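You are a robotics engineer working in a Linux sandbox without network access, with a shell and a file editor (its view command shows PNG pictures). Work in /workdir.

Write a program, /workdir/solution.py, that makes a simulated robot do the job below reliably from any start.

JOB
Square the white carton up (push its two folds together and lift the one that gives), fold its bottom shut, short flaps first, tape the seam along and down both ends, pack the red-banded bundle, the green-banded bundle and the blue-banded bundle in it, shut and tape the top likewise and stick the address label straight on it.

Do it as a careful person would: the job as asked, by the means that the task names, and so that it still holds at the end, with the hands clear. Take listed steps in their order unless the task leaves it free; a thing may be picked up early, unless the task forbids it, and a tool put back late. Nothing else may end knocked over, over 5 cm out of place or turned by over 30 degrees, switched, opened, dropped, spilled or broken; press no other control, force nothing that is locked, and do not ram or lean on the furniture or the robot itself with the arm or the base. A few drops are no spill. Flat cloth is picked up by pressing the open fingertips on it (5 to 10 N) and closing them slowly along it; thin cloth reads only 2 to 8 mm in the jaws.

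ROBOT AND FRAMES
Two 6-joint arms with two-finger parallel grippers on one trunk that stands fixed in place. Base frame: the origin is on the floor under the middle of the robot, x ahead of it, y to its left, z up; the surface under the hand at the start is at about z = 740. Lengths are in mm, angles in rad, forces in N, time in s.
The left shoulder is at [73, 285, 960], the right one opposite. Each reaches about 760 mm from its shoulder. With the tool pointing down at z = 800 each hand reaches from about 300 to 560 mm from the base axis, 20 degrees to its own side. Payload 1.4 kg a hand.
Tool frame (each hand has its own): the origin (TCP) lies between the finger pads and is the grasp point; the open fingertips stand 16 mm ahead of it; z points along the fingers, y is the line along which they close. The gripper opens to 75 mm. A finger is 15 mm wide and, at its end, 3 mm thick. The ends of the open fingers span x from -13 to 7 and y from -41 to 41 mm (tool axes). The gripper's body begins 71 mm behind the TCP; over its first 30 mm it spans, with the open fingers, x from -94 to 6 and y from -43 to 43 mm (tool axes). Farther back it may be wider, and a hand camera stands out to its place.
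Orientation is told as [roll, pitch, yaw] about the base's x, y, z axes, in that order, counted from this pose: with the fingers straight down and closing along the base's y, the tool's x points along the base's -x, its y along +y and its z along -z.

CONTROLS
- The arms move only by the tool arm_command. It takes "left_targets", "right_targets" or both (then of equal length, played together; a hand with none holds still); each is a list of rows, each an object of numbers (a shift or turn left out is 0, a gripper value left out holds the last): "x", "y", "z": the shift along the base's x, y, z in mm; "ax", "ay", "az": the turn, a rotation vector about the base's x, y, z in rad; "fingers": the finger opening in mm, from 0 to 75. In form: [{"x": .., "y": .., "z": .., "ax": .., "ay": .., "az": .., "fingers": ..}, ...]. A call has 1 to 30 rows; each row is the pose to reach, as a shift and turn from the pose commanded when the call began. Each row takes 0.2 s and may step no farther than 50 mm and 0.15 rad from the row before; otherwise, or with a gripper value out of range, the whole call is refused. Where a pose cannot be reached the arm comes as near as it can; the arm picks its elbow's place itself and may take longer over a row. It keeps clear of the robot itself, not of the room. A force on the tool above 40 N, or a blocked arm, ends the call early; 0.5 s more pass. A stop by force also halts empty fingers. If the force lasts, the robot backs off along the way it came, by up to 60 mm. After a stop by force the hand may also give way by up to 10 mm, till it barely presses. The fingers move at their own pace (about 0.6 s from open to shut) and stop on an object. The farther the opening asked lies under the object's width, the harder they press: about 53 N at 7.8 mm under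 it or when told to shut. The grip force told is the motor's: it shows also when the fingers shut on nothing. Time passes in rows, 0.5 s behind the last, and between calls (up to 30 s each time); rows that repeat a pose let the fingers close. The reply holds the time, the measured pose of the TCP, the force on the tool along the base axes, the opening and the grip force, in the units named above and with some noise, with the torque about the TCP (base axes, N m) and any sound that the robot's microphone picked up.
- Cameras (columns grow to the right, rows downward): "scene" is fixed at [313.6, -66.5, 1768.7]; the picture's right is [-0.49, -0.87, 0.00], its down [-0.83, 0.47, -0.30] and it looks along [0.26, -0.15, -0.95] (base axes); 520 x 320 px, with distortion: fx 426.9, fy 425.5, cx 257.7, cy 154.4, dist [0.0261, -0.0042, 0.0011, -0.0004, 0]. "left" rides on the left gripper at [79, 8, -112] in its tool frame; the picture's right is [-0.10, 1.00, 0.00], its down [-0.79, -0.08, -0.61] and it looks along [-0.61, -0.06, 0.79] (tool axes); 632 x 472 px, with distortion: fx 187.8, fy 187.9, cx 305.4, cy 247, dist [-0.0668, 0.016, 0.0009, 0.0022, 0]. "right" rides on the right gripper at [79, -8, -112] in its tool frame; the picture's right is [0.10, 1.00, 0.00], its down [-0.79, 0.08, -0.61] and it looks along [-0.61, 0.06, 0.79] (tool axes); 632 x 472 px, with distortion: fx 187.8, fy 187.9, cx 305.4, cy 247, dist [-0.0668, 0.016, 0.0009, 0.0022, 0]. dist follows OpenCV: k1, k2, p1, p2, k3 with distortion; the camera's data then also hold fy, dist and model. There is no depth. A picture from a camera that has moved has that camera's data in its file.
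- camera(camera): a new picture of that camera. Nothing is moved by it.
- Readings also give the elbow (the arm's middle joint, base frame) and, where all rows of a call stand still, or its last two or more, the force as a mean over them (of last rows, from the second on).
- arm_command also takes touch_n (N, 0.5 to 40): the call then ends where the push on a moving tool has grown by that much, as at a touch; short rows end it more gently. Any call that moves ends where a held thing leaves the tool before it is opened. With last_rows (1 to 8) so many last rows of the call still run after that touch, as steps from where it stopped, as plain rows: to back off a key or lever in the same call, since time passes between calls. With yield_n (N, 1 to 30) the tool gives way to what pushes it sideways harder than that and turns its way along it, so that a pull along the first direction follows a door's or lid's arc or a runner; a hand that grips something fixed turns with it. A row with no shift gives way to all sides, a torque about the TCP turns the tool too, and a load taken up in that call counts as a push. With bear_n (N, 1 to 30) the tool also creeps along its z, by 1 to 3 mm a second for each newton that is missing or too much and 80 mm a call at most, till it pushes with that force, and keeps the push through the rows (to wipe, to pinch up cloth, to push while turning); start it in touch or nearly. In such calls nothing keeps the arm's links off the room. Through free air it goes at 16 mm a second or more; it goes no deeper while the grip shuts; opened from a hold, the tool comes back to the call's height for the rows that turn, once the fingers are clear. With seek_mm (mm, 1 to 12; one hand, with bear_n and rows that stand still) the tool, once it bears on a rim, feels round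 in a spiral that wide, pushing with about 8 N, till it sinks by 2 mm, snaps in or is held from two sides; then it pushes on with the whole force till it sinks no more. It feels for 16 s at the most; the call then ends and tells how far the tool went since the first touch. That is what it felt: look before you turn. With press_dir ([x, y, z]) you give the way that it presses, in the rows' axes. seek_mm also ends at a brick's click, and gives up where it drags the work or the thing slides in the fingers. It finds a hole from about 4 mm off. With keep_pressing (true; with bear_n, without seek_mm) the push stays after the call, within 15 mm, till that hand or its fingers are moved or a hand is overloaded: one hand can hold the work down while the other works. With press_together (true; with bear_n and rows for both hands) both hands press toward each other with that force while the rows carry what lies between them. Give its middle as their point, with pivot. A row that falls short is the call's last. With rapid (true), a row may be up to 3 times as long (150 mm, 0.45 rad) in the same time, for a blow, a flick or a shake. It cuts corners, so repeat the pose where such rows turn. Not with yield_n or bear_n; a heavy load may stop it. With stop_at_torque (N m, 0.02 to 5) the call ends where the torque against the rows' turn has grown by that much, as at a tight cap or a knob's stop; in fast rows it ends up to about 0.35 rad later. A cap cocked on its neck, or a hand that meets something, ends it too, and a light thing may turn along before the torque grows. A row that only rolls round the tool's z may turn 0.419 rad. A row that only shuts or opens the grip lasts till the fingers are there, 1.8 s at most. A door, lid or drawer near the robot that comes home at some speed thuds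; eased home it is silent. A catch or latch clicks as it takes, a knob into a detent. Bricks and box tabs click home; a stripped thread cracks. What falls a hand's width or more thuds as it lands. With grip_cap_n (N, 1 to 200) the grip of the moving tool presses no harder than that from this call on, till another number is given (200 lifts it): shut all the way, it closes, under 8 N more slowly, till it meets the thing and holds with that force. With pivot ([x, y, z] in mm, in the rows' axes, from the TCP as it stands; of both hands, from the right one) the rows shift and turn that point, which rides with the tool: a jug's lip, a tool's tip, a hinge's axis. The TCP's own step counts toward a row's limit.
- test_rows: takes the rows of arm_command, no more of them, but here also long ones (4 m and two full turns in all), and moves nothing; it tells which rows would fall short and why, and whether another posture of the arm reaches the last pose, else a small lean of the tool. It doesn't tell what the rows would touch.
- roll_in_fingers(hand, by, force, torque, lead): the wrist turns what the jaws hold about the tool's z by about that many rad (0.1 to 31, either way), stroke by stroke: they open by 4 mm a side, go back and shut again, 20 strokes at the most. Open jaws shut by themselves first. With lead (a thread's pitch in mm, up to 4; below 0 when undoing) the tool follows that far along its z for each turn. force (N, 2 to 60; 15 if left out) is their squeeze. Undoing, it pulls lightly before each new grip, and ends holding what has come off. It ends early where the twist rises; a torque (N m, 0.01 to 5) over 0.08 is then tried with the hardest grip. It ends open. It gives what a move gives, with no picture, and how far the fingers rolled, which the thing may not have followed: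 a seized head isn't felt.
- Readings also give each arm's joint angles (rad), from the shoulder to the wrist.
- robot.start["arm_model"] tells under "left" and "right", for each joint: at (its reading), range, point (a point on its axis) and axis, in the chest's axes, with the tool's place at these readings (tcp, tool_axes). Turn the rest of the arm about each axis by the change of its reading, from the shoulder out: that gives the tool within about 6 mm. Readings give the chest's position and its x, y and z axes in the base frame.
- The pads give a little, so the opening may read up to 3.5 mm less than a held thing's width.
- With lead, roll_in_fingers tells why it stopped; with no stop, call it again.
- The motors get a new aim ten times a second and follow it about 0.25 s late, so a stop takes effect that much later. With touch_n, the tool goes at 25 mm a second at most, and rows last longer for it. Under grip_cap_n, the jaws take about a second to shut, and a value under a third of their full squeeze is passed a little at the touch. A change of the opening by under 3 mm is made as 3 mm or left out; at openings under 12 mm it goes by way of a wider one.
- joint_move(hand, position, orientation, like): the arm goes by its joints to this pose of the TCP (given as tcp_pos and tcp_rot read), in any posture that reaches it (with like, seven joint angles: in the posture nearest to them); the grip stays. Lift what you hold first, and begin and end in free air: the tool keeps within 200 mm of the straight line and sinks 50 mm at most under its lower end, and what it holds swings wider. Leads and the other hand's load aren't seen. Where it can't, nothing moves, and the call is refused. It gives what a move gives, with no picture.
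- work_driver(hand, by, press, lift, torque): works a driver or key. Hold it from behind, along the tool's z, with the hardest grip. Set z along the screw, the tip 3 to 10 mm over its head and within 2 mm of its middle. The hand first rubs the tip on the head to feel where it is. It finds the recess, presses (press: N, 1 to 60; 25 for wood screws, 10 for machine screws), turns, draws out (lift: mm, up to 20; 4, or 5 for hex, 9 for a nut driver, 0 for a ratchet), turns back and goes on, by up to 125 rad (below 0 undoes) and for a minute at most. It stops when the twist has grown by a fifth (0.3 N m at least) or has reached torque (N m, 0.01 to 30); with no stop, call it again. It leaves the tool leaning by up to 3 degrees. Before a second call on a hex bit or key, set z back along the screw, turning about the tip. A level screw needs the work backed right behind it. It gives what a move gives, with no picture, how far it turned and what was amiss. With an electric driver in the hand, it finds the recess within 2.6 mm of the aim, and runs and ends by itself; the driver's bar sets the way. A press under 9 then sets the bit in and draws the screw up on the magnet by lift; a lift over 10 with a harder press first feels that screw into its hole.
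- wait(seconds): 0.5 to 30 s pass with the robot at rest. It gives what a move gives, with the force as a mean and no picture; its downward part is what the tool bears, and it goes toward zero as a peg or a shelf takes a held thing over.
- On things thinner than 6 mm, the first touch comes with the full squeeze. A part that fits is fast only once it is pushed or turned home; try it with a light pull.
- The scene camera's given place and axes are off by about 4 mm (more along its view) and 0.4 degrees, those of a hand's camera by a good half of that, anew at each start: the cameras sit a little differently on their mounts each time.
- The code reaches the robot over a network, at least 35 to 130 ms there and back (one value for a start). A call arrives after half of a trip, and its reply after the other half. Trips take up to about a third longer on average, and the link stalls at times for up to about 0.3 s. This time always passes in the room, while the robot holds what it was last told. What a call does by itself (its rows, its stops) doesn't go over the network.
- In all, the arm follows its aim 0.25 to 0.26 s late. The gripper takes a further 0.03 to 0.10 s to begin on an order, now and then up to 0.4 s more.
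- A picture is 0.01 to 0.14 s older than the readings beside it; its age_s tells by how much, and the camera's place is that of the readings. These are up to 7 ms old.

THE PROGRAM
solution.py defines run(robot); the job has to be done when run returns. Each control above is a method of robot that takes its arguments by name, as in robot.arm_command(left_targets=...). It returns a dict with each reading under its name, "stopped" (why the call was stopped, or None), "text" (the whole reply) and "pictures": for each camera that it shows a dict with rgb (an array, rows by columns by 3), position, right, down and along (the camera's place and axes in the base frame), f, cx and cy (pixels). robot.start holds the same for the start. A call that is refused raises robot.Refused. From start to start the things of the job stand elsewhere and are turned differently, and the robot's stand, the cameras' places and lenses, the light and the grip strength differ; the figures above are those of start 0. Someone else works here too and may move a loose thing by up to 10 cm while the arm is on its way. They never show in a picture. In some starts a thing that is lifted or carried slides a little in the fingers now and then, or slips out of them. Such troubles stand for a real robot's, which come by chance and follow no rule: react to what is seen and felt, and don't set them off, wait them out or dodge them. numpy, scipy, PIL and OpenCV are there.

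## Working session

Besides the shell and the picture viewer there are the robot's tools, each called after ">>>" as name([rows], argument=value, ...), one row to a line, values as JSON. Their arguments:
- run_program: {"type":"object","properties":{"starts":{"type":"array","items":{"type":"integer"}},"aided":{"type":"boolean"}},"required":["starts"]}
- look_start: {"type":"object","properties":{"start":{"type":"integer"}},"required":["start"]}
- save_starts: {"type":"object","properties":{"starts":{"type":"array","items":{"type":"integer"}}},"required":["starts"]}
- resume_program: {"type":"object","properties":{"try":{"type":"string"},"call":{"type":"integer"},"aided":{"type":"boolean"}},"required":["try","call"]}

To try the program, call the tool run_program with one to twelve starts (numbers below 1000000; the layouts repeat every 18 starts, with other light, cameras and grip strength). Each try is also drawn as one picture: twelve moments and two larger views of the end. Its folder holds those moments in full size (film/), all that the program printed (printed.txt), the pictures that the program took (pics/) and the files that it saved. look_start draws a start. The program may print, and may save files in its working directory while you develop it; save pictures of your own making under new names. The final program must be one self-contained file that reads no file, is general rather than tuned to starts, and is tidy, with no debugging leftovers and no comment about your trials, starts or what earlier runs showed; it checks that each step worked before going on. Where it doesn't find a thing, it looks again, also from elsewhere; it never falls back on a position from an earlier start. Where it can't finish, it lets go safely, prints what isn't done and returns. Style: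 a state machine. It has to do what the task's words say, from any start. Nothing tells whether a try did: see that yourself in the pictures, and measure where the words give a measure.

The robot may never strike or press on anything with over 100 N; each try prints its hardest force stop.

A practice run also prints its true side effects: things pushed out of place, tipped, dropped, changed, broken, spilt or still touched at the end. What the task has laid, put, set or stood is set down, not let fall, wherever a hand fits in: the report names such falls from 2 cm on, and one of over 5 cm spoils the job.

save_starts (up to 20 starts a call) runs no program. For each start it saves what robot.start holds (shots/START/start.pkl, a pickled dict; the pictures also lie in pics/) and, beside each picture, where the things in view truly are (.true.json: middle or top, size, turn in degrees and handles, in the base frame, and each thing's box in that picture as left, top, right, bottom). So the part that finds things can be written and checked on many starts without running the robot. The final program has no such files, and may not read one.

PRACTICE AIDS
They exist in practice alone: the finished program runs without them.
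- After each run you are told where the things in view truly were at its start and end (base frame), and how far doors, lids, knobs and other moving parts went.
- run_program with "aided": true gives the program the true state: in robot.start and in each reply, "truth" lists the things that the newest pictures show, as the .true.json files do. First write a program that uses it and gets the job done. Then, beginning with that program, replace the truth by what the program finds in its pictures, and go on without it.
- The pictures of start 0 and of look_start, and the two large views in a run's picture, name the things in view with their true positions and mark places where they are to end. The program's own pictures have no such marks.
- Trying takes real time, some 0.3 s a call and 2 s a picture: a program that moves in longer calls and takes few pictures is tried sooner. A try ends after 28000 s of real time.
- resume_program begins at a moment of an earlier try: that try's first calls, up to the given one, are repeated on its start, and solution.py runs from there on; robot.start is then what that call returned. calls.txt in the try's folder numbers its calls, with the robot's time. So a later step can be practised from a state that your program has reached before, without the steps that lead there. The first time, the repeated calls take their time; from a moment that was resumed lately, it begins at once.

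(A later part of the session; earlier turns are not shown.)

```bash
cd /workdir; cat src/a_core.py src/b_body.py
```

```text
import math
from collections import Counter
from contextlib import suppress
from functools import lru_cache
from itertools import product

import cv2
import numpy as np
from scipy.ndimage import map_coordinates, uniform_filter
from scipy.spatial.transform import Rotation

X, Y, Z = np.eye(3)
TABLE = 740.0
DEG = math.pi / 180


class Failed(Exception):
    """A step could not be done."""


class Stopped(Failed):
    """The robot has ended a move early."""


# ---------------------------------------------------------------- geometry

def norm(v):
    return np.linalg.norm(v, axis=-1)


def unit(v):
    v = np.asarray(v, float)
    return v / norm(v)[..., None]


def turn(v):
    """Rotation matrix of a rotation vector (or of an array of them)."""
    return Rotation.from_rotvec(np.asarray(v, float)).as_matrix()


def turn_of(R):
    return Rotation.from_matrix(R).as_rotvec()


def about(axis, angle):
    """Rotation matrices about one unit axis."""
    K = np.array([[0, -axis[2], axis[1]], [axis[2], 0, -axis[0]], [-axis[1], axis[0], 0]], float)
    angle = np.asarray(angle, float)[..., None, None]
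    return np.eye(3) + np.sin(angle) * K + (1 - np.cos(angle)) * (K @ K)


def wrap(angle):
    return (angle + math.pi) % (2 * math.pi) - math.pi


def axes(z, x=None, y=None):
    """Rotation matrix with this z axis and, as nearly as can be, this x or y axis."""
    z = unit(z)
    if x is None:
        x = np.cross(y, z)
    x = unit(x - z * np.dot(x, z))
    return np.column_stack([x, np.cross(z, x), z])


class Pose:
    """A rigid placement; p and R may carry leading array dimensions."""

    def __init__(self, p=(0, 0, 0), R=np.eye(3)):
        self.p, self.R = np.array(p, float), np.array(R, float)
        if self.p.shape != self.R.shape[:-1]:
            self.p = self.p + np.zeros(self.R.shape[:-1])
            self.R = self.R + np.zeros(self.p.shape + (3,))

    def __matmul__(self, other):
        return Pose(self.p + (self.R @ other.p[..., None])[..., 0], self.R @ other.R)

    def __add__(self, shift):
        return Pose(self.p + shift, self.R)

    def __getitem__(self, index):
        return Pose(self.p[index], self.R[index])

    def inverse(self):
        back = np.swapaxes(self.R, -1, -2)
        return Pose(-(back @ self.p[..., None])[..., 0], back)

    def at(self, points):
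        """Points of this frame in the outer frame."""
        points = np.asarray(points, float)
        if points.ndim == 1:
            return self.R @ points + self.p
        return points @ np.swapaxes(self.R, -1, -2) + self.p[..., None, :]

    def local(self, points):
        return (np.asarray(points, float) - self.p) @ self.R

    def nudged(self, change):
        """Shifted by change[:3] and turned by change[3:] (degrees), both in its own axes."""
        return self @ Pose(change[:3], turn(np.asarray(change[3:6]) * DEG))

    def toward(self, other, part):
        return Pose(self.p + part * (other.p - self.p), turn(part * turn_of(other.R @ self.R.T)) @ self.R)

    def gap(self, other):
        return norm(other.p - self.p), norm(turn_of(other.R @ self.R.T))


def stack(poses):
    return Pose([pose.p for pose in poses], [pose.R for pose in poses])


def join(*arrays):
    return Pose(np.concatenate([poses.p for poses in arrays]), np.concatenate([poses.R for poses in arrays]))


def placed(spot, R, point):
    """The pose in orientation R (or an array of them) that puts a point of its own on a spot."""
    return Pose(spot - R @ np.asarray(point, float), R)


def grid(*values):
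    """Every combination of the values, one to a row."""
    return np.stack(np.meshgrid(*values, indexing='ij'), -1).reshape(-1, len(values)).astype(float)


def span(reach, step):
    """Values about a step apart, from -reach to reach."""
    return np.linspace(-reach, reach, 2 * round(reach / step) + 1)


def slid(pose, change):
    """A pose shifted along the base's x and y and turned about the upright (degrees); or an array of such."""
    change = np.asarray(change, float)
    return Pose(pose.p + change[..., :3] * [1, 1, 0], about(Z, change[..., 2] * DEG) @ pose.R)


def flat_pose(x, y, yaw, z=TABLE):
    return Pose([x, y, z], about(Z, yaw))


def yaw_of(pose):
    return math.atan2(pose.R[1, 0], pose.R[0, 0])


class Block:
    """An oriented box that the arms keep clear of."""

    def __init__(self, pose, size):
        self.pose, self.half = pose, np.asarray(size, float) / 2

    def distance(self, points):
        d = np.abs(self.pose.local(points)) - self.half
        return norm(np.maximum(d, 0)) + np.minimum(d.max(-1), 0)

    def hides(self, eye, points):
        """Which of the points lie behind the block, seen from the eye."""
        origin, way = self.pose.local(eye), (points - eye) @ self.pose.R + 1e-9
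        a, b = (-self.half - origin) / way, (self.half - origin) / way
        enter, leave = np.minimum(a, b).max(-1), np.maximum(a, b).min(-1)
        return (enter < leave) & (leave > 0) & (enter < 1 - 5 / norm(way))


def block(pose, low, high):
    low, high = np.array(low, float), np.array(high, float)
    return Block(pose @ Pose((low + high) / 2), high - low)


def solve(residual, x, prior, scale, rounds=5):
    """Robust least squares; prior holds each unknown's spread about zero. Gives them and their doubt."""
    x, prior = np.array(x, float), np.asarray(prior, float)
    for k in range(rounds):
        r = residual(x)
        if k % 3 == 0:
            J = np.array([(residual(x + 0.01 * e) - r) / 0.01 for e in np.eye(len(x))]).T
        width = scale * max(1.0, 2.0 ** (rounds - 3 - k))
        weight = 1 / (width ** 2 + r ** 2)
        H = J.T @ (J * weight[:, None]) + np.diag(prior ** -2.0)
        x -= np.linalg.solve(H, J.T @ (weight * r) + x / prior ** 2)
    return x, np.sqrt(np.diag(np.linalg.inv(H)))


# ---------------------------------------------------------------- arm model

LOW = np.array([-2.583, -1.536, 0.035, -1.536, 0.035, -2.059])
HIGH = np.array([3.019, 2.059, 3.054, 1.536, 3.107, 2.059])
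STIFFNESS = np.array([80, 80, 80, 10, 10, 10.0])               # N m per rad, of the joint servos
FLEX = np.array([0.08, 0.08, 0.03, 0.35, 0.35, 0.35]) * DEG    # rad per N m, unseen by the encoders
PLAY = np.array([0, 0, 0, 0.13, 0.13, 0]) * DEG
SLACK, SLACK_PER_N = 56.0, 4.0                                 # an arm farther off its command counts as blocked
UPPER_ARM, FOREARM, ELBOW_BEND = 264.0, math.hypot(245, 60), math.atan2(60, 245)
WRIST_TO_TOOL = np.array([44.0, 0, 166.3])
LINK_RADII = (42, 42, 52, 48, 44, 40, 40, 42, 42, 33, 34)       # balls in the upper arm, the forearm and the wrist
LINKS = len(LINK_RADII)
TIP = np.array([0, 0, 16.0])
READ_UPRIGHT = np.diag([-1.0, 1.0, -1.0])
TILTS = turn(sorted((tilt for tilt in grid(*[span(18, 3) * DEG] * 3) if norm(tilt) < 20 * DEG), key=norm))


def hand_balls(opening):
    """The gripper and its camera as balls (x, y, z, radius) in the tool frame."""
    balls = []
    for side in (1, -1):
        for z, xs, r in ((14, (-6, 4), 2), (5, (-13, -4, 4), 3), (-7, (-22, -9, 3), 4.5), (-21, (-32, -15, 1), 7),
                         (-37, (-46, -24, -2), 10), (-58, (-80, -55, -30, -5), 14)):
            balls += [(x, side * (opening / 2 + r), z, r) for x in xs]
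        balls += [(x, side * 26, -86, 19) for x in (-77, -44, -11)]
    balls += [(x, 0, -86, 19) for x in (-77, -11)] + [(-44, 0, z, 35) for z in (-120, -155, -190)]
    balls += [(10, 0, -125, 14), (40, 0, -125, 14), (82, -9, -120, 24), (82, 9, -120, 24)]
    return np.array(balls, float)


class Arm:
    """One arm: its kinematics, what was last read from it, and how far these readings are off."""

    def __init__(self, name):
        self.name, self.side = name, 1 if name == 'left' else -1
        self.base = np.array([60.0, 300.0 * self.side, 960.0])
        self.tool_axes = np.array([[1.0, 0, 0], [0, 0, -self.side], [0, self.side, 0]])
        self.errors = np.zeros(15)      # joint zeros (deg), base shift (mm), camera mount (mm, deg)
        self.fingers = 75.0
        self.hold()
        self.trim = np.zeros(6)
        self.q = self.angles = self.read = self.sent = self.aim = self.force = self.opening = self.mount = None

    def hold(self, grip=None, balls=(), weight=0.0):
        """Notes what the hand holds: the tool's pose in its frame, balls that fill it, and its weight."""
        self.load, self.held = np.reshape(balls, (-1, 4)).astype(float), 0.0 if grip is None else self.opening
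        self.grasp, self.weight = grip, (0.0, TIP)
        if grip is not None:
            self.load[:, :3] = grip.local(self.load[:, :3])
            self.weight = (weight, grip.local(0 * X))

    def chain(self, q):
        """Tool pose, joint places and joint axes for joint angles (or an array of them)."""
        q = np.asarray(q, float)
        R0 = about(Z, -self.side * q[..., 0])
        R1, R2, R3 = (R0 @ about(Y, q[..., 1:k].sum(-1)) for k in (2, 3, 4))
        R4 = R3 @ about(-self.side * X, q[..., 4])
        R = R4 @ about(Y, q[..., 5]) @ self.tool_axes
        shoulder = self.base + 20 * R0[..., 0]
        elbow = shoulder + UPPER_ARM * R1[..., 2]
        wrist = elbow + R2 @ np.array([-60.0, 0, 245])
        cross = wrist + 74 * R3[..., 2]
        places = np.stack([shoulder - 20 * R0[..., 0], shoulder, elbow, wrist, cross, cross], -2)
        ways = np.stack([-self.side * R0[..., 2], R0[..., 1], R0[..., 1], R0[..., 1],
                         -self.side * R3[..., 0], R4[..., 1]], -2)
        return Pose(cross + R @ WRIST_TO_TOOL, R), places, ways

    def tool(self, q):
        return self.chain(q)[0]

    @staticmethod
    def outreach(q):
        """How far the wrist's crossing lies in front of the arm's first axis; 0 for an elbow near straight."""
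        upper, fore = q[..., 1], q[..., 1] + q[..., 2] - ELBOW_BEND
        out = 20 + UPPER_ARM * np.sin(upper) + FOREARM * np.sin(fore) + 74 * np.sin(q[..., 1:4].sum(-1))
        return out * (fore - upper > 0.2)

    def joints(self, pose):
        """Joint angles for a tool pose (or an array of them), and their least room to a limit."""
        d = pose.p - pose.R @ WRIST_TO_TOOL - self.base
        heading = np.arctan2(d[..., 1], d[..., 0])
        R = about(Z, -heading) @ pose.R
        q4 = np.arccos(np.clip(-self.side * R[..., 1, 2], -1, 1))
        pitch = np.arctan2(R[..., 0, 2], R[..., 2, 2])
        roll = about(-self.side * X, -q4) @ about(Y, -pitch) @ R @ self.tool_axes.T
        out = np.hypot(d[..., 0], d[..., 1]) - 20 - 74 * np.sin(pitch)
        up = d[..., 2] - 74 * np.cos(pitch)
        c = (out ** 2 + up ** 2 - UPPER_ARM ** 2 - FOREARM ** 2) / (2 * UPPER_ARM * FOREARM)
        bend = np.arccos(np.clip(c, -1, 1))
        q1 = np.arctan2(out, up) - np.arctan2(FOREARM * np.sin(bend), UPPER_ARM + FOREARM * np.cos(bend))
        q2 = bend + ELBOW_BEND
        q = np.stack([-self.side * heading, q1, q2, wrap(pitch - q1 - q2), q4,
                      np.arctan2(roll[..., 0, 2], roll[..., 0, 0])], -1)
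        room = np.minimum(np.minimum(q - LOW, HIGH - q).min(-1), 0.7 * (bend - 0.29) - 3 * np.maximum(c - 1, 0))
        return q, room

    def torques(self, q, force, point):
        """Joint torques (N m) that a force at a point of the tool gives."""
        tool, places, ways = self.chain(q)
        levers = tool.at(point)[..., None, :] - places
        return (ways * np.cross(levers, np.asarray(force)[..., None, :])).sum(-1) / 1000

    def reckoned(self, q, torque):
        """The force on the tool that the robot reckons from these joint torques."""
        tool, places, ways = self.chain(q)
        return np.linalg.lstsq(np.hstack([np.cross(ways, tool.p - places) / 1000, ways]), torque, rcond=None)[0][:3]

    def give(self, q, force, point):
        """How the command has to lie off the tool for a force at one of its points."""
        return self.tool(q + self.torques(q, force, point) * (1 / STIFFNESS + FLEX)).p - self.tool(q).p

    def strain(self, q, force, point):
        """The part of the slack that a force uses up."""
        return (norm(self.give(q, force, point)) - SLACK_PER_N * norm(force)) / SLACK

    def sag(self, q, outside=0.0):
        """How far the links bend beyond the encoders, under their weight and outside torques."""
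        tool, places, ways = self.chain(q)
        masses = ((1.24, (places[1] + places[2]) / 2), (0.85, (places[2] + places[3]) / 2),
                  (0.46, 0.3 * places[3] + 0.7 * places[4]), (0.35, tool.at([-44, 0, -160])),
                  (0.6, tool.at([-35, 0, -90])))
        torque = np.zeros(6) + outside
        for k, (mass, centre) in enumerate(masses):
            torque[:k + 2] += (ways * np.cross(centre - places, -9.81e-3 * mass * Z)).sum(-1)[:k + 2]
        return FLEX * torque + PLAY * np.tanh(torque / 0.05)

    def order(self, q, torque=0.0):
        """The joint command that holds the arm at q, carries its load and exerts these torques."""
        torque = torque + self.torques(q, self.weight[0] * Z, self.weight[1])
        return q - self.sag(q, -torque) + torque / STIFFNESS + self.trim

    def row(self, pose, fingers):
        """A row of arm_command that leads to a pose."""
        values = np.r_[pose.p - self.sent.p, turn_of(pose.R @ self.sent.R.T)]
        row = dict(zip(('x', 'y', 'z', 'ax', 'ay', 'az'), map(float, values)))
        if fingers is not None:
            row['fingers'] = self.fingers = float(fingers)
        return row

    def bent(self):
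        """The joints as read, with the bending that the present load gives."""
        strain = self.q - self.joints(self.sent)[0]
        strain -= np.clip(strain, -0.7 * DEG, 0.7 * DEG)
        return self.q + self.sag(self.q, strain * STIFFNESS)

    def true_pose(self, bent=None, errors=None):
        bent = self.bent() if bent is None else bent
        errors = self.errors if errors is None else errors
        return self.tool(bent + errors[:6] * DEG) + errors[6:9]

    def reach(self, pose):
        """The readings at which the tool truly stands at this pose, and their room to the limits."""
        q, room = self.joints(pose + -self.errors[6:9])
        q = q - self.errors[:6] * DEG
        return q, np.minimum(room, np.minimum(q - LOW, HIGH - q).min(-1))

    def attainable(self, pose, point=TIP):
        """A pose, tilted about a point of the tool as little as it takes to be within reach."""
        if self.reach(pose)[1] > -0.015:
            return pose
        poses = placed(pose.at(point), TILTS @ pose.R, point)
        fit = self.reach(poses)[1] > 0
        if not fit.any():
            raise Failed(f'the {self.name} arm cannot reach {np.round(pose.p)}')
        return poses[fit.argmax()]

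    def balls(self, q, opening=None, load=None, as_read=False):
        """Centres and radii of balls that fill the arm and its load, for readings q."""
        errors = self.errors * (not as_read)
        tool, places, ways = self.chain(np.asarray(q) + errors[:6] * DEG)
        hand = np.vstack([hand_balls(self.fingers if opening is None else opening),
< truncated lines 353-437 >
        angles = Rotation.from_matrix(pose.R @ READ_UPRIGHT).as_euler('xyz')
        with suppress(self.robot.Refused):
            reply = self.note(self.robot.joint_move(hand=arm.name, position=pose.p.tolist(), orientation=angles.tolist(),
                                                    like=list(arm.angles)))
            arm.sent = arm.read if reply['stopped'] else pose
        return arm.sent is pose

    def rebase(self, arm):
        """Commands an arm to stay where it is, so that its command is known again after a stop."""
        arm.sent, arm.trim = arm.read, np.zeros(6)
        arm.aim = Step(arm.true_pose())
        self.by_joints(arm, arm.tool(np.clip(arm.order(arm.reach(arm.aim.pose)[0]), LOW + 0.01, HIGH - 0.01)))

    def command(self, arm, step):
        """The joint command that brings about a step, with as much of its push as the slack allows."""
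        q = arm.reach(step.pose)[0]
        if not np.any(step.push):
            return arm.order(q)
        behind = np.clip(-lag(arm) @ unit(arm.aim.push), 0, 15) if np.any(arm.aim.push) else 0
        used = (arm.tool(arm.order(q)).p - step.pose.p) @ unit(arm.give(q, step.push, step.point)) + behind / 2
        strain = arm.strain(q, step.push, step.point) / max(1 - used / SLACK, 0.3)
        return arm.order(q, arm.torques(q, step.push / (1 if arm.held else max(strain, 1)), step.point))

    def play(self, paths, **options):
        """Sends rows of (joint command, opening), 30 to a call. Gives the reason of a stop, or None."""
        rows = {arm: [(arm.sent, None)] for arm in paths}
        for k in range(max(map(len, paths.values()))):
            aims = {arm: path[min(k, len(path) - 1)] for arm, path in paths.items()}
            legs = {arm: (rows[arm][-1][0], arm.tool(np.clip(q, LOW, HIGH))) for arm, (q, _) in aims.items()}
            count = max(1, math.ceil(max(np.max(np.divide(a.gap(b), (49, 0.147))) for a, b in legs.values())))
            for arm, (a, b) in legs.items():
                rows[arm] += [(a.toward(b, (n + 1) / count), aims[arm][1]) for n in range(count)]
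        if arm.held and not (options or np.any(arm.aim.push)) and norm(rows[arm][-1][0].p - arm.aim.pose.p) > SLACK + 11:
            while len(rows[arm]) > 1 and self.by_joints(arm, rows[arm][1][0]):      # rows would end as blocked
                del rows[arm][0]
        for first in range(1, len(rows[arm]), 30):
            targets = {arm.name + '_targets': [arm.row(*aim) for aim in own[first:first + 30]] for arm, own in rows.items()}
            reply = self.note(self.robot.arm_command(**targets, **options))
            for arm, own in rows.items():
                arm.sent = own[first:first + 30][-1][0]
            stopped = reply['stopped'] or next((key for key in reply if 'out of reach' in key), None)
            emptied = [arm for arm in paths if arm.opening < 0.7 * arm.held]
            for arm in emptied:
                arm.hold()
            pressing = {arm: [arm.aim] for arm in self.arms if not (arm in paths or arm.held or arm.aim.push is None)}
            for arm in self.arms if reply['stopped'] else paths if stopped else ():
                self.rebase(arm)
            if reply['stopped'] and pressing:       # a stop ends the other hand's push too
                self.follow(pressing, 60)
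            if emptied:
                raise Failed(f'something has slipped from the {emptied[0].name} hand')
            if stopped:
                return stopped
        return None

    def follow(self, steps, speed=120.0, **options):
        """Takes one or both tools along straight lines through their steps, in time with each other."""
        steps = {arm: [Step(arm.attainable(step.pose, step.point), step.push, step.fingers, step.point) for step in own]
                 for arm, own in steps.items()}
        paths = {arm: [] for arm in steps}
        before = {arm: (arm.aim.pose, arm.joints(arm.sent)[0]) for arm in steps}
        for k in range(max(map(len, steps.values()))):
            legs, count = {}, 1
            for arm, own in steps.items():
                step = own[min(k, len(own) - 1)]
                (start, q0), q1 = before[arm], self.command(arm, step)
                legs[arm] = (start, step, q0 - arm.reach(start)[0], q1 - arm.reach(step.pose)[0])
                for mm, rad in (start.gap(step.pose), arm.tool(q0).gap(arm.tool(q1))):
                    count = max(count, math.ceil(max(mm, 200 * rad) / min(0.2 * speed, 40)),
                                math.ceil(rad / 0.12))
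                strain = norm(arm.tool(q1).p - step.pose.p) - norm(arm.tool(q0).p - start.p)
                count = max(count, math.ceil(strain / 6))
                before[arm] = (step.pose, q1)
            for arm, (start, step, extra0, extra1) in legs.items():
                for part in np.arange(1, count + 1) / count:
                    q = arm.reach(start.toward(step.pose, part))[0]
                    paths[arm].append((q + extra0 + part * (extra1 - extra0), step.fingers))
        for arm, own in steps.items():
            arm.aim = own[-1]
        stopped = self.play(paths, **options)
        if stopped and 'touch_n' not in options:
            raise Stopped('a move was cut short: ' + stopped)
        return stopped

    def move(self, arm, pose, fingers=None, push=None, point=TIP, speed=120.0, **options):
        return self.follow({arm: [Step(pose, push, fingers, point)]}, speed, **options)

    def shift(self, arm, by, **options):
        return self.move(arm, arm.aim.pose + by, **options)

    def grip(self, arm, fingers, **options):
        """Opens or shuts the fingers where they are, and gives the opening reached."""
        if fingers > 0:
            arm.hold()
        self.play({arm: [(arm.joints(arm.sent)[0], fingers)] * 2}, **options)
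        return arm.opening

    def settle(self, arm, within=0.8, tries=3):
        """Works off what joint friction leaves between the aim and the tool, in free air."""
        aim = arm.aim
        for _ in range(tries):
            now = arm.true_pose()
            change = arm.reach(aim.pose)[0] - arm.reach(now)[0]
            part = min(1.0, (28 - norm(arm.force)) / (norm(arm.reckoned(arm.q, STIFFNESS * change)) + 1))
            if norm(now.at(TIP) - aim.pose.at(TIP)) < within or part < 0.1:
                break
            arm.trim = np.clip(arm.trim + part * change, -0.04, 0.04)
            try:
                self.follow({arm: [aim]})
            except Stopped:
                self.follow({arm: [aim]}, 60)
                break

    # ------------------------------------------------------------ finding a way

    @staticmethod
    def body_room(arm, q, opening=None, load=None):
        """The least distance of the arm at readings q from the trunk and from its own upper links."""
        centres, radii = arm.balls(q, opening, load, as_read=True)
        least = (SHELF.distance(centres[..., 3:, :]) - radii[3:] + 7 * (radii[3:] < 8)).min(-1)
        for part in (MAST, *FEET):
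            least = np.minimum(least, (part.distance(centres[..., 6:, :]) - radii[6:]).min(-1) - 4)
        own = norm(centres[..., LINKS:, None, :] - centres[..., None, :5, :]) - radii[LINKS:, None] - (70, 70, 52, 28, 24)
        shoulder = norm(centres[..., LINKS:, :] - arm.base) - radii[LINKS:] - 75
        return np.minimum(least, np.minimum(own.min((-1, -2)), shoulder.min(-1)))

    def clearance(self, arm, q, opening=None, load=None, ignore=(), other_q=None, touching=False):
        """The least distance of the arm at readings q from the table, the things and the robot."""
        centres, radii = arm.balls(q, opening, load)
        if touching:
            radii[LINKS:LINKS + len(NEAR_TIP)] -= NEAR_TIP
        least = np.minimum((centres[..., 2] - radii).min(-1) - TABLE, self.body_room(arm, q, opening, load))
        for name, thing in self.things.items():
            if not name.startswith(tuple(ignore)):
                least = np.minimum(least, (thing.distance(centres) - radii).min(-1))
        if 'arm' not in ignore:
            other = self.other(arm)
            places = [other.q, other.joints(other.sent)[0]] if other_q is None else other_q
            least = np.minimum(least, apart((centres, radii), other.balls(places)))
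        return least

    def rate(self, arm, poses, push=None, point=TIP, **options):
        """Scores an array of poses by their room to the joint limits and to things; below 0 is unfit."""
        q, room = arm.reach(poses)
        score = np.minimum(room / 0.15, 1)
        fit = room > 0
        if fit.any():
            parts = np.array_split(q[fit], fit.sum() // 300 + 1)
            free = np.concatenate([self.clearance(arm, part, **options) for part in parts])
            if push is not None:
                sent = q[fit] + arm.torques(q[fit], np.broadcast_to(push, poses.p.shape)[fit], point) / STIFFNESS
                free = np.minimum(free, self.body_room(arm, sent, options.get('opening')))
            score[fit] = np.minimum(score[fit], free / 20)
        return score

    @staticmethod
    def sequence(scores, turns=TURNS, stiff=0.5):
        """The numbers of the orientations, one for each array of scores, that score best and differ least."""
        fit = [np.flatnonzero(score > max(score.max() - 0.6, -0.5)) for score in scores]
        if not all(map(len, fit)):
            raise Failed('no posture fits')
        cost, came = (1 - scores[0][fit[0]]) ** 2, []
        for score, before, now in zip(scores[1:], fit, fit[1:]):
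            apart = (3 - turns[now].reshape(-1, 9) @ turns[before].reshape(-1, 9).T)    # about the angle squared
            total = cost + stiff * apart * (1 + 4 * apart)
            came.append(total.argmin(1))
            cost = total.min(1) + (1 - score[now]) ** 2
        path = [int(cost.argmin())]
        for back in came[::-1]:
            path.append(back[path[-1]])
        chosen = [among[k] for among, k in zip(fit, path[::-1])]
        return chosen, min(score[k] for score, k in zip(scores, chosen))

    def way(self, arm, goal, margin, ignore, barred):
        """Corners of a free path in joint space from the arm's aim to the goal, shunning barred postures."""
        start = arm.reach(arm.aim.pose)[0]
        ends = np.array([start, goal])
        at_ends = np.minimum(self.clearance(arm, ends, ignore=ignore) - 1, margin)
        lever = np.array([550, 550, 420, 260, 190, 120])
        least_out = min(arm.outreach(ends).min() - 20, 110)

        def free(a, b):
            q = np.linspace(a, b, int(np.abs(b - a) @ lever / 14) + 2)
            away = norm((q[:, None] - ends) * lever)
            need = np.minimum(margin, (at_ends + 0.12 * away).min(-1))
            if any((norm((q - one) * lever) < np.minimum(away.min(-1), 110)).any() for one in barred):
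                return False
            return (arm.outreach(q) >= least_out).all() and all(
                (self.clearance(arm, q[k::4], ignore=ignore) >= need[k::4]).all() for k in range(min(4, len(q))))

        if free(start, goal):
            return [start, goal]
        trees = [[(start, None)], [(goal, None)]]
        for tree, end in zip(trees, ends):
            tool = arm.tool(end)
            for retreat in (Z, -tool.R[:, 2], unit(Z - tool.R[:, 2] + 1e-6)):
                parent = 0
                for q, room in zip(*arm.joints(stack([tool + far * retreat for far in (40, 80, 130)]))):
                    if room < 0 or not free(tree[parent][0], q):
                        break
                    tree.append((q, parent))
                    parent = len(tree) - 1
        for k in range(1500):
            spread, margin = 0.25 + k / 500, max(margin * 0.9985, 3)
            target = np.clip(start + self.random.random() * (goal - start) + self.random.normal(0, spread, 6),
                             LOW + 0.05, HIGH - 0.05)
            target[0] = np.clip(target[0], ends[:, 0].min() - 0.5, ends[:, 0].max() + 0.5)
            joined = []
            for tree in (trees if k % 2 else trees[::-1]):
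                near = int(norm((np.array([node[0] for node in tree]) - target) * lever).argmin())
                if not joined:
                    target = tree[near][0] + (target - tree[near][0]) * min(
                        1.0, self.random.uniform(40, 200) / norm((target - tree[near][0]) * lever))
                if not free(tree[near][0], target):
                    break
                tree.append((target, near))
                joined.append(tree)
            if len(joined) == 2:
                halves = []
                for tree in trees:
                    index, half = len(tree) - 1, []
                    while index is not None:
                        half.append(tree[index][0])
                        index = tree[index][1]
                    halves.append(half)
                path = halves[0][::-1] + halves[1][1:]
                for _ in range(40):
                    i, j = sorted(self.random.integers(0, len(path) - 1, 2))
                    a, b = (path[n] + self.random.random() * (path[n + 1] - path[n]) for n in (i, j))
                    if i < j and free(a, b):
                        path[i + 1:j + 1] = [a, b]
                return path
        raise Failed(f'no free way for the {arm.name} arm')

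    def travel(self, arm, pose, fingers=None, margin=18.0, ignore=(), pace=1.0):
        """Goes to a pose through free air, around whatever is known to be in the way."""
        pose, barred = arm.attainable(pose), []
        goal = arm.reach(pose)[0]
        for _ in range(3):
            corners = self.way(arm, goal, margin + 12 * len(barred), ignore, barred)
            dense = np.vstack([np.linspace(a, b, int(np.abs(b - a).max() / 0.004) + 2)
                               for a, b in zip(corners, corners[1:])])
            if not self.run_along(arm, dense, fingers, pace):
                arm.aim = Step(pose)
                return
            barred.append(arm.q)
            reached = int(norm(dense - arm.q).argmin())
            self.run_along(arm, dense[max(reached - 45, 0):reached + 1][::-1], None, pace)
        raise Failed(f'the {arm.name} arm is stopped on its way')

    def run_along(self, arm, dense, fingers, pace):
        """Plays a densely given path in joint space, easing in and out."""
        tools = arm.tool(np.vstack([dense[:1], dense]))
        angles = norm(turn_of(tools.R[1:] @ np.swapaxes(tools.R[:-1], -1, -2)))
        rows = np.cumsum(np.maximum(norm(np.diff(tools.p, axis=0)) / ROW_MM, angles / ROW_RAD)) / pace
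        marks = np.linspace(0, rows[-1], math.ceil(rows[-1]) + 1)
        marks = np.r_[marks[min(1, len(marks) - 1)] / 2, marks[1:-1], max(rows[-1] - 0.2, 0), rows[-1]]
        arm.trim, arm.aim = np.zeros(6), Step(arm.true_pose(dense[-1]))
        path = [dense[min(np.searchsorted(rows, mark), len(dense) - 1)] for mark in np.sort(marks)]
        return self.play({arm: [(arm.order(q), fingers) for q in path]})
```

```bash
cd /workdir; cat src/l_gun.py src/w_run.py src/f_job.py
```

```text
# ---------------------------------------------------------------- handling the tape gun

GUN_MIDDLE = Pose([-31.4, -6.2, 0])
GUN_BALLS = np.array([(*about(Z, k * 60 * DEG) @ (26 * X), 30) for k in range(6)]
                     + [(110, -62, z, 13) for z in (-16, 0, 16)] + [(70, -35, z, 18) for z in (-12, 12)]
                     + [(x, -24, 0, 16) for x in range(-70, -181, -22)])
WORKING_GRIPS = grid((-80, -88), (-6, -3, 0, 4), (0, -10, 10), [0])
OTHER_GRIPS = grid((-80, -92, -105, -120, -140, -165), span(40, 10), (0, -10, 10, -20, 20, -30, 30), (0, 180))


def gun_grip(x=-86, tilt=0, roll=0, spin=0):
    """A grip of the gun's handle from its upper side; without spin, the camera is toward the hub."""
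    R = about(X, roll * DEG) @ about(Y, -tilt * DEG) @ axes(-Z, x=X) @ about(Z, spin * DEG)
    return Pose([x, -24, 0], R) @ Pose(4 * Z)


def gun_scores(job, poses, grips):
    """Scores grips of the gun where it lies, and the way down to them."""
    options = dict(opening=50, load=NO_LOAD, touching=True, ignore=('arm', 'gun'))
    return np.minimum(*(job.rate(job.right, poses @ grips + height * Z, **options) for height in (0, 50)))


def grip_worth(job, pose, rows):
    """Scores rows of gun_grip's arguments for taking the gun up; the nearer to square and to the hub, the better."""
    grips, balls = stack([gun_grip(*row) for row in rows]), hand_balls(50)
    centres = grips.at(balls[:, :3])
    room = (np.maximum(norm(centres[..., :2]) - 56, centres[..., 2] - 28) - balls[:, 3]).min(-1)    # to the roll
    score = np.minimum(np.minimum(gun_scores(job, pose, grips), (room - rows[:, 3] / 40) / 6), 0.8)
    return np.where(score > 0.1, score - np.abs(rows - [-84, -2, 0, 0]) @ [1 / 250, 1 / 200, 1 / 60, 0], -9)


def gun_places(job):
    """Free places for the gun round its home, and how far each is from it; 1 is out of place."""
    changes = grid(span(132, 12), span(132, 12), np.arange(-24, 85, 6))
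    places = slid(job.gun_home @ GUN_MIDDLE, changes) @ GUN_MIDDLE.inverse()
    cost = np.maximum(norm(changes[:, :2]) / 50, np.abs(changes[:, 2]) / 30) + norm(changes) / 1000
    points, home = places.at(GUN_BALLS[:, :3]), job.gun_home.at(GUN_BALLS[:, :3])
    beyond = job.table.local(points)[..., 0].max(-1) - job.table.local(home)[:, 0].max()
    room = job.table_room(points[:, :11], ('gun',))
    free = (room > min(25, room[cost.argmin()] - 3)) & (beyond < 25)
    return places[free], cost[free]


def find_gun(job):
    """Looks for the gun where it was last, and then all over the table. If it was moved there, so is its home."""
    last, lay_there = job.gun, 'gun body' in job.things
    shot = job.look_from(job.right, last.at(GUN.points[::4]), (220, 330), 0.75)
    pose, part = locate([shot], GUN, last, 125, 45, 12)
    if part < 0.45:
        pose, part = locate(overview(job), GUN, flat_pose(250, -500, 0, GUN_HEIGHT), (320, 300), 180, 14)
    if part < 0.4:
        raise Failed('the tape gun is lost')
    job.note_gun(pose)
    if not job.gun_home or lay_there and last.gap(pose)[0] > 25:
        job.gun_home = pose @ last.inverse() @ (job.gun_home or last)


def check_hold(job):
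    """Sees how the gun lies in the hand, and tells whether it is held well enough to be worked."""
    seen = job.see_hold(job.right, GUN, job.right.grasp, GUN_BALLS, (36, 30))
    return seen and seen.p[2] < 8 and -115 < seen.p[0] < -66


def see_gun(job):
    """The gun's pose as seen from the hand that stands over it."""
    pose, part = locate([job.shot(job.right)], GUN, job.gun, 30, 10, 6, rise=5)
    if part < 0.35:
        raise Failed('the tape gun is not where it was')
    return pose


def pick_gun(job, x, tilt, roll, spin):
    arm, grip = job.right, gun_grip(x, tilt, roll, spin)
    job.travel(arm, job.gun @ grip + 55 * Z, 50)
    pose = see_gun(job)
    if spin:        # the hub is then seen edge on, which tells only how the gun lies sideways
        pose = pose @ Pose(pose.local(job.gun.p) * [1, 0, 1])
    if arm.reach(pose @ grip)[1] < -0.02:
        raise Failed('the tape gun lies beyond this grip')
    job.move(arm, pose @ grip + 35 * Z)
    job.settle(arm, 1.5)
    job.move(arm, pose @ grip, speed=60)
    job.settle(arm, 2)
    if arm.true_pose().p[2] > arm.aim.pose.p[2] + 5 or not 17 < job.grip(arm, 0) < 29:
        job.grip(arm, 50)
        job.shift(arm, 55 * Z)
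        raise Failed('the tape gun was not gripped')
    job.take(arm, 'gun', gun_grip(x, tilt, 0, spin), GUN_BALLS, 4)
    job.shift(arm, 25 * Z, speed=50)
    check_hold(job)


def lay_gun(job, goal):
    """Lays the gun down till the table bears it, and lets go."""
    arm = job.right
    job.travel(arm, goal @ arm.grasp + 42 * Z, margin=12, pace=0.7)
    check_hold(job)
    pose = goal @ arm.grasp
    job.move(arm, pose + 15 * Z)
    job.settle(arm, 3, 2)
    job.move(arm, pose, speed=40)
    job.move(arm, pose, push=-4.5 * Z, speed=40)
    job.grip(arm, 50)
    job.note_gun(goal)
    job.move(arm, pose + 55 * Z, speed=80)


def nearest_place(job, places, cost, hold):
    """The place of least cost at which the gun can be laid down with a hold, and that cost."""
    among = np.flatnonzero(job.right.reach(places @ hold)[1] > 0.04)
    among = among[np.argsort(cost[among])[:900]]
    score = gun_scores(job, places[among], hold)
    total = np.where(score > 0.25, cost[among] + 0.3 * np.maximum(0.8 - score, 0), 9)
    return (places[among[total.argmin()]], total.min()) if len(among) else (None, 9)


def draw_gun(job, shifts, worth):
    """Slides the gun by the best of some shifts, with the fingertips on its roll."""
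    pose, options = job.gun, []
    for number in np.argsort(-np.asarray(worth))[:4]:
        ease, tool = plan_draw(job, job.right, ('arm', 'gun'), pose.at(grid(span(16, 16), span(16, 16), [27])), shifts[number])
        options.append((ease + worth[number], tool, shifts[number]))
    score, tool, shift = max(options, key=lambda option: option[0], default=(-9,) * 3)
    job.trace('draw gun', round(score, 2), shift)
    if score < 0:
        raise Failed('the hand does not get at the tape gun')
    draw_along(job, job.right, tool, DRAW_OPENING, shift, 12)
    job.forget('gun')
    job.gun = pose + shift


def free_gun(job):
    """Draws the gun out from where no grip gets at its handle."""
    shifts = np.vstack([about(Z, np.arange(0, 360, 30) * DEG) @ (far * X) for far in (45, 75)])
    shifts = shifts[job.table_room((job.gun + shifts).at(GUN_BALLS[:11, :3]), ('gun',)) > 25]
    draw_gun(job, shifts, [max(grip_worth(job, job.gun + shift, WORKING_GRIPS).max(),
                               grip_worth(job, job.gun + shift, OTHER_GRIPS).max() - 0.3) - norm(shift) / 500
                           for shift in shifts])


def move_gun(job, places, cost):
    """Takes the gun with any grip that serves, and lays it at the best of some places."""
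    worth, options = grip_worth(job, job.gun, OTHER_GRIPS), []
    for number in np.argsort(-worth)[:40]:
        if worth[number] > -9:
            goal, price = nearest_place(job, places, cost, gun_grip(*OTHER_GRIPS[number] * [1, 1, 0, 1]))
            options.append((price - worth[number], goal, OTHER_GRIPS[number]))
    price, goal, row = min(options, key=lambda option: option[0], default=(9, None, None))
    job.trace('move gun', round(price, 2), row)
    if price > 5:
        free_gun(job)
    else:
        pick_gun(job, *row)
        lay_gun(job, goal)


def take_gun(job):
    """Takes the gun for taping; first it is turned, if the wrist does not reach round to that grip."""
    find_gun(job)
    worth = grip_worth(job, job.gun, WORKING_GRIPS)
    if worth.max() > 0.1:
        pick_gun(job, *WORKING_GRIPS[worth.argmax()])
        job.travel(job.right, job.carton.lid @ gun_pose(165, -30, 85) @ job.right.grasp, pace=0.7)
        if not check_hold(job):
            raise Failed('the tape gun has slid in the fingers')
        return tape
    places, cost = gun_places(job)
    among = np.flatnonzero(job.right.reach(places @ gun_grip(tilt=-2))[1] > 0.16)
    among = among[np.argsort(cost[among])[:300]]
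    among = among[gun_scores(job, places[among], gun_grip(tilt=-2)) > 0.8]
    move_gun(job, places[among], cost[among])
    return take_gun


def put_gun_down(job):
    goal, price = nearest_place(job, *gun_places(job), job.right.grasp)
    if price > 5:
        raise Failed('there is no place for the tape gun')
    lay_gun(job, goal)
    return check_tape


def return_gun(job):
    """Sees to it that the gun lies as it was found."""
    find_gun(job)
    shift, angle = (job.gun @ GUN_MIDDLE).gap(job.gun_home @ GUN_MIDDLE)
    if shift < 38 and angle < 24 * DEG or job.visits[return_gun] > 5:
        return reach_label
    if angle < 24 * DEG and job.visits[return_gun] > 1:
        home = (job.gun_home @ GUN_MIDDLE).p - (job.gun @ GUN_MIDDLE).p
        draw_gun(job, np.outer((1, 0.8, 0.6), home), (0.4, 0.3, 0.2))
    else:
        move_gun(job, *gun_places(job))
    return return_gun


# ---------------------------------------------------------------- the state machine

PATIENCE, MOST_VISITS = 3, 25
AFTER_FAILURE = {square_up: place_flat, stand_up: review_carton, line_up: review_carton, fold_short: spread,
                 fold_long: review_flaps, swing: review_flaps, take_gun: review_flaps, tape: check_tape,
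                 put_gun_down: check_tape, check_tape: review_flaps, turn_over: review_carton, pack: line_up,
                 take_label: reach_label, stick_label: review_label}     # other states are tried again


def ease_off(job, arm):
    job.move(arm, arm.true_pose())


def put_back(job, arm):
    """Lays what a hand holds where it came from."""
    if arm.held and job.taken == 'gun':
        put_gun_down(job)
    elif arm.held and job.taken == 'carton':
        set_carton_down(job, arm, job.carton.pose)
    elif arm.held:
        colour = job.taken.split()[-1]
        lay_bundle(job, arm, colour, arm.grasp, job.bundles[colour])


def set_down(job, arm):
    """Lowers what a hand still holds till it rests on what is below, and opens the fingers."""
    if arm.held:
        centres, radii = arm.balls(arm.q)
        job.shift(arm, (TABLE - (centres[:, 2] - radii).min()) * Z, touch_n=8)
        job.grip(arm, 75)
        job.shift(arm, 50 * Z)


def back_out(job, arm):
    """Rests an arm; if no way is found, it is drawn back along its fingers and up."""
    try:
        job.rest(arm)
    except Failed:
        job.shift(arm, -30 * arm.aim.pose.R[:, 2], touch_n=20)
        job.shift(arm, 90 * Z, touch_n=20)


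def let_go(job, arms):
    """Ends all pushing, lays down what is held, and draws the arms back; the higher one first."""
    arms = sorted(arms, key=lambda arm: -arm.read.p[2])
    for act in (ease_off, put_back, put_back, set_down, back_out, Job.rest):
        for arm in arms:
            with suppress(Exception):
                act(job, arm)


def report(job):
    steps = {'squaring the carton up': job.carton, 'shutting and taping its bottom': job.seams > 0,
             **{f'packing the {colour}-banded bundle': colour in job.packed for colour in BANDS},
             'shutting and taping its top': job.seams > 1, 'sticking the label on': job.label_place}
    undone = [name for name, done in steps.items() if not done]
    print('Not done: ' + ', '.join(undone) if undone else 'The carton is packed, taped and labelled.')


def enter(job, state):
    return state(job)


def recover(job, state):
    """Lets go as far as is needed after a state has failed, and gives the state in which that can be made good."""
    if state is take_gun and holds_lid(job):
        let_go(job, [job.right])
        return take_gun
    if not job.label_hold:
        let_go(job, job.arms)
    return AFTER_FAILURE.get(state, state)


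def work(job, state):
    """Each state does one step, checks it, and gives the next."""
    failures = Counter()
    while state and job.visits[state] < MOST_VISITS:
        job.visits[state] += 1
        try:
            failures[state], state = 0, enter(job, state)
        except Exception as reason:
            print(f'{state.__name__}: {reason}')
            failures[state] += 1
            if failures[state] <= PATIENCE:
                state = recover(job, state)
            elif state is return_gun:
                let_go(job, job.arms)
                state = reach_label
            else:
                break
    let_go(job, job.arms)
    report(job)


def run(robot):
    work(Job(robot), survey)


# ---------------------------------------------------------------- the robot at its job

class Job(Body):
    """The robot, with what it knows of the things of its job."""

    def __init__(self, robot):
        super().__init__(robot)
        self.table = self.flat = self.carton = self.gun = self.gun_home = None
        self.label = self.label_hold = self.label_place = self.taken = None
        self.bundles, self.packed, self.seams, self.visits = {}, [], 0, Counter()

    def note_bundle(self, colour, pose):
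        self.bundles[colour], self.things['bundle ' + colour] = pose, bundle_block(pose)

    def note_gun(self, pose):
        self.gun = pose
        self.things |= gun_blocks(pose)

    def note_label(self, pose):
        self.label = pose
        self.things |= {'label sheet': block(pose, (-38, -57, -2), (38, 57, 2)),
                        'feeder head': block(pose, (-28, -25, -40), (28, 85, 0)),
                        'feeder foot': block(pose, (-60, -25, -75), (60, 85, -40))}

    def note_flat(self, pose):
        self.forget('carton')
        self.flat, self.carton, self.things['carton'] = pose, None, block(pose, (-185, -127, 0), (185, 127, 12))

    def note_carton(self, carton):
        self.carton = carton
        self.things |= carton.blocks()

    def forget(self, name):
        self.things = {other: thing for other, thing in self.things.items() if not other.startswith(name)}

    def take(self, arm, name, grip, balls, weight):
        """Notes that a thing is no longer where it lay, but in a hand."""
        self.forget(name)
        self.taken = name
        arm.hold(grip, balls, weight)

    def table_room(self, points, ignore, overhang=10):
        """How far sets of points keep from the things on the table and, less strictly, from its edges."""
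        least = np.minimum((self.table.local(points)[..., :2] + [0, overhang]).min(-1), SHELF.distance(points))
        for name, thing in self.things.items():
            if not name.startswith(ignore):
                least = np.minimum(least, thing.distance(points))
        return least.min(-1)

    def rest(self, arm):
        """Draws an arm back over its own base."""
        pose = arm.tool([0.25 if arm is self.left else -0.55, -0.25, 1.45, 1.35, math.pi / 2, 0])
        if max(np.multiply(arm.aim.pose.gap(pose), (1, 100))) > 25:
            self.travel(arm, pose)

    def make_way(self, arm, postures):
        """Draws an arm back, clear of some postures that the other is about to take."""
        q = grid(np.arange(-0.9, 0.31, 0.15), (-0.25, -0.5), (1.45, 1.75), [1.35], [math.pi / 2], [0])
        room = np.minimum(self.clearance(arm, q, other_q=postures), 45)
        self.travel(arm, arm.tool(q[(room - 5 * norm(q - arm.q)).argmax()]))

    def shot(self, arm):
        picture = self.note(self.robot.camera(camera=arm.name))['pictures'][arm.name]
        arm.mount = mount_of(arm, picture)
        return Shot(self, arm, picture)

    def see_hold(self, arm, outline, hold, balls, reach):
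        """Sees how a thing lies in the hand; None if it does not show."""
        arm.hold(hold, weight=arm.weight[0])
        seen = locate_held(self.shot(arm), outline, hold, 0.3, reach=reach)
        arm.hold(seen or hold, balls, arm.weight[0])
        self.trace('hold', seen and (seen.p, turn_of(seen.R @ hold.R.T) / DEG))
        return seen

    def in_view(self, arm, poses, points):
        """The part of some points that a hand's camera would see, for an array of tool poses."""
        cameras = poses @ arm.mount
        eyes = cameras.p[:, None]
        rays, length = unit(points - eyes), norm(points - eyes)
        local = rays @ cameras.R
        seen = (np.abs(local[..., :2]) < [1.45, 1.15] * local[..., 2:]).all(-1)
        for one in self.arms:
            centres, radii = one.balls(one.reach(poses)[0] if one is arm else one.q)
            apart = norm(centres - eyes)[:, None]
            behind = rays @ np.swapaxes(centres - eyes, -1, -2) > np.sqrt(np.abs(apart ** 2 - (radii + 6) ** 2))
            seen &= ~(behind & (apart > radii + 26) & (apart < length[..., None] + radii)).any(-1)
        for thing in (SHELF, *self.things.values()):
            seen &= ~thing.hides(eyes, points)
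        return seen.mean(-1)

    def viewpoints(self, arm, points, distances, slant, side=Z, count=15000):
        """Free tool poses that look at some points from a range of distances and from one side, up to a cosine.

        Gives them with their fitness and the part of the points in view.
        """
        turns = Rotation.from_quat(self.random.normal(size=(count, 4))).as_matrix()
        sights = (turns @ unit([-0.15, 0, 1] + self.random.normal(0, (0.1, 0.25, 0), (count, 3)))[..., None])[..., 0]
        eyes = points.mean(0) - self.random.uniform(*distances, (count, 1)) * sights
        poses = Pose(eyes - turns @ arm.mount.p, turns)
        poses = poses[(-sights @ side > slant) & (arm.reach(poses)[1] > 0.1)]
        fitness = self.rate(arm, poses)
        if not (fitness > 0.6).any():
            raise Failed(f'the {arm.name} arm finds no place to look from')
        return poses[fitness > 0.6], fitness[fitness > 0.6], self.in_view(arm, poses[fitness > 0.6], points)

    def look_from(self, arm, points, distances=(200, 330), slant=0.6, afresh=False, side=Z):
        """Takes a picture of some points from a good place, near to where the arm is or (afresh) unlike it."""
        poses, fitness, part = self.viewpoints(arm, points, distances, slant, side, round(1200 / min(1 - slant, 0.2)))
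        effort = np.abs(arm.reach(poses)[0] - arm.q).max(-1)
        self.travel(arm, poses[(part + 0.3 * fitness - (-0.1 if afresh else 0.12) * effort).argmax()])
        return self.shot(arm)

    def nearer_arm(self, point):
        return self.left if point[1] > 0 else self.right
```

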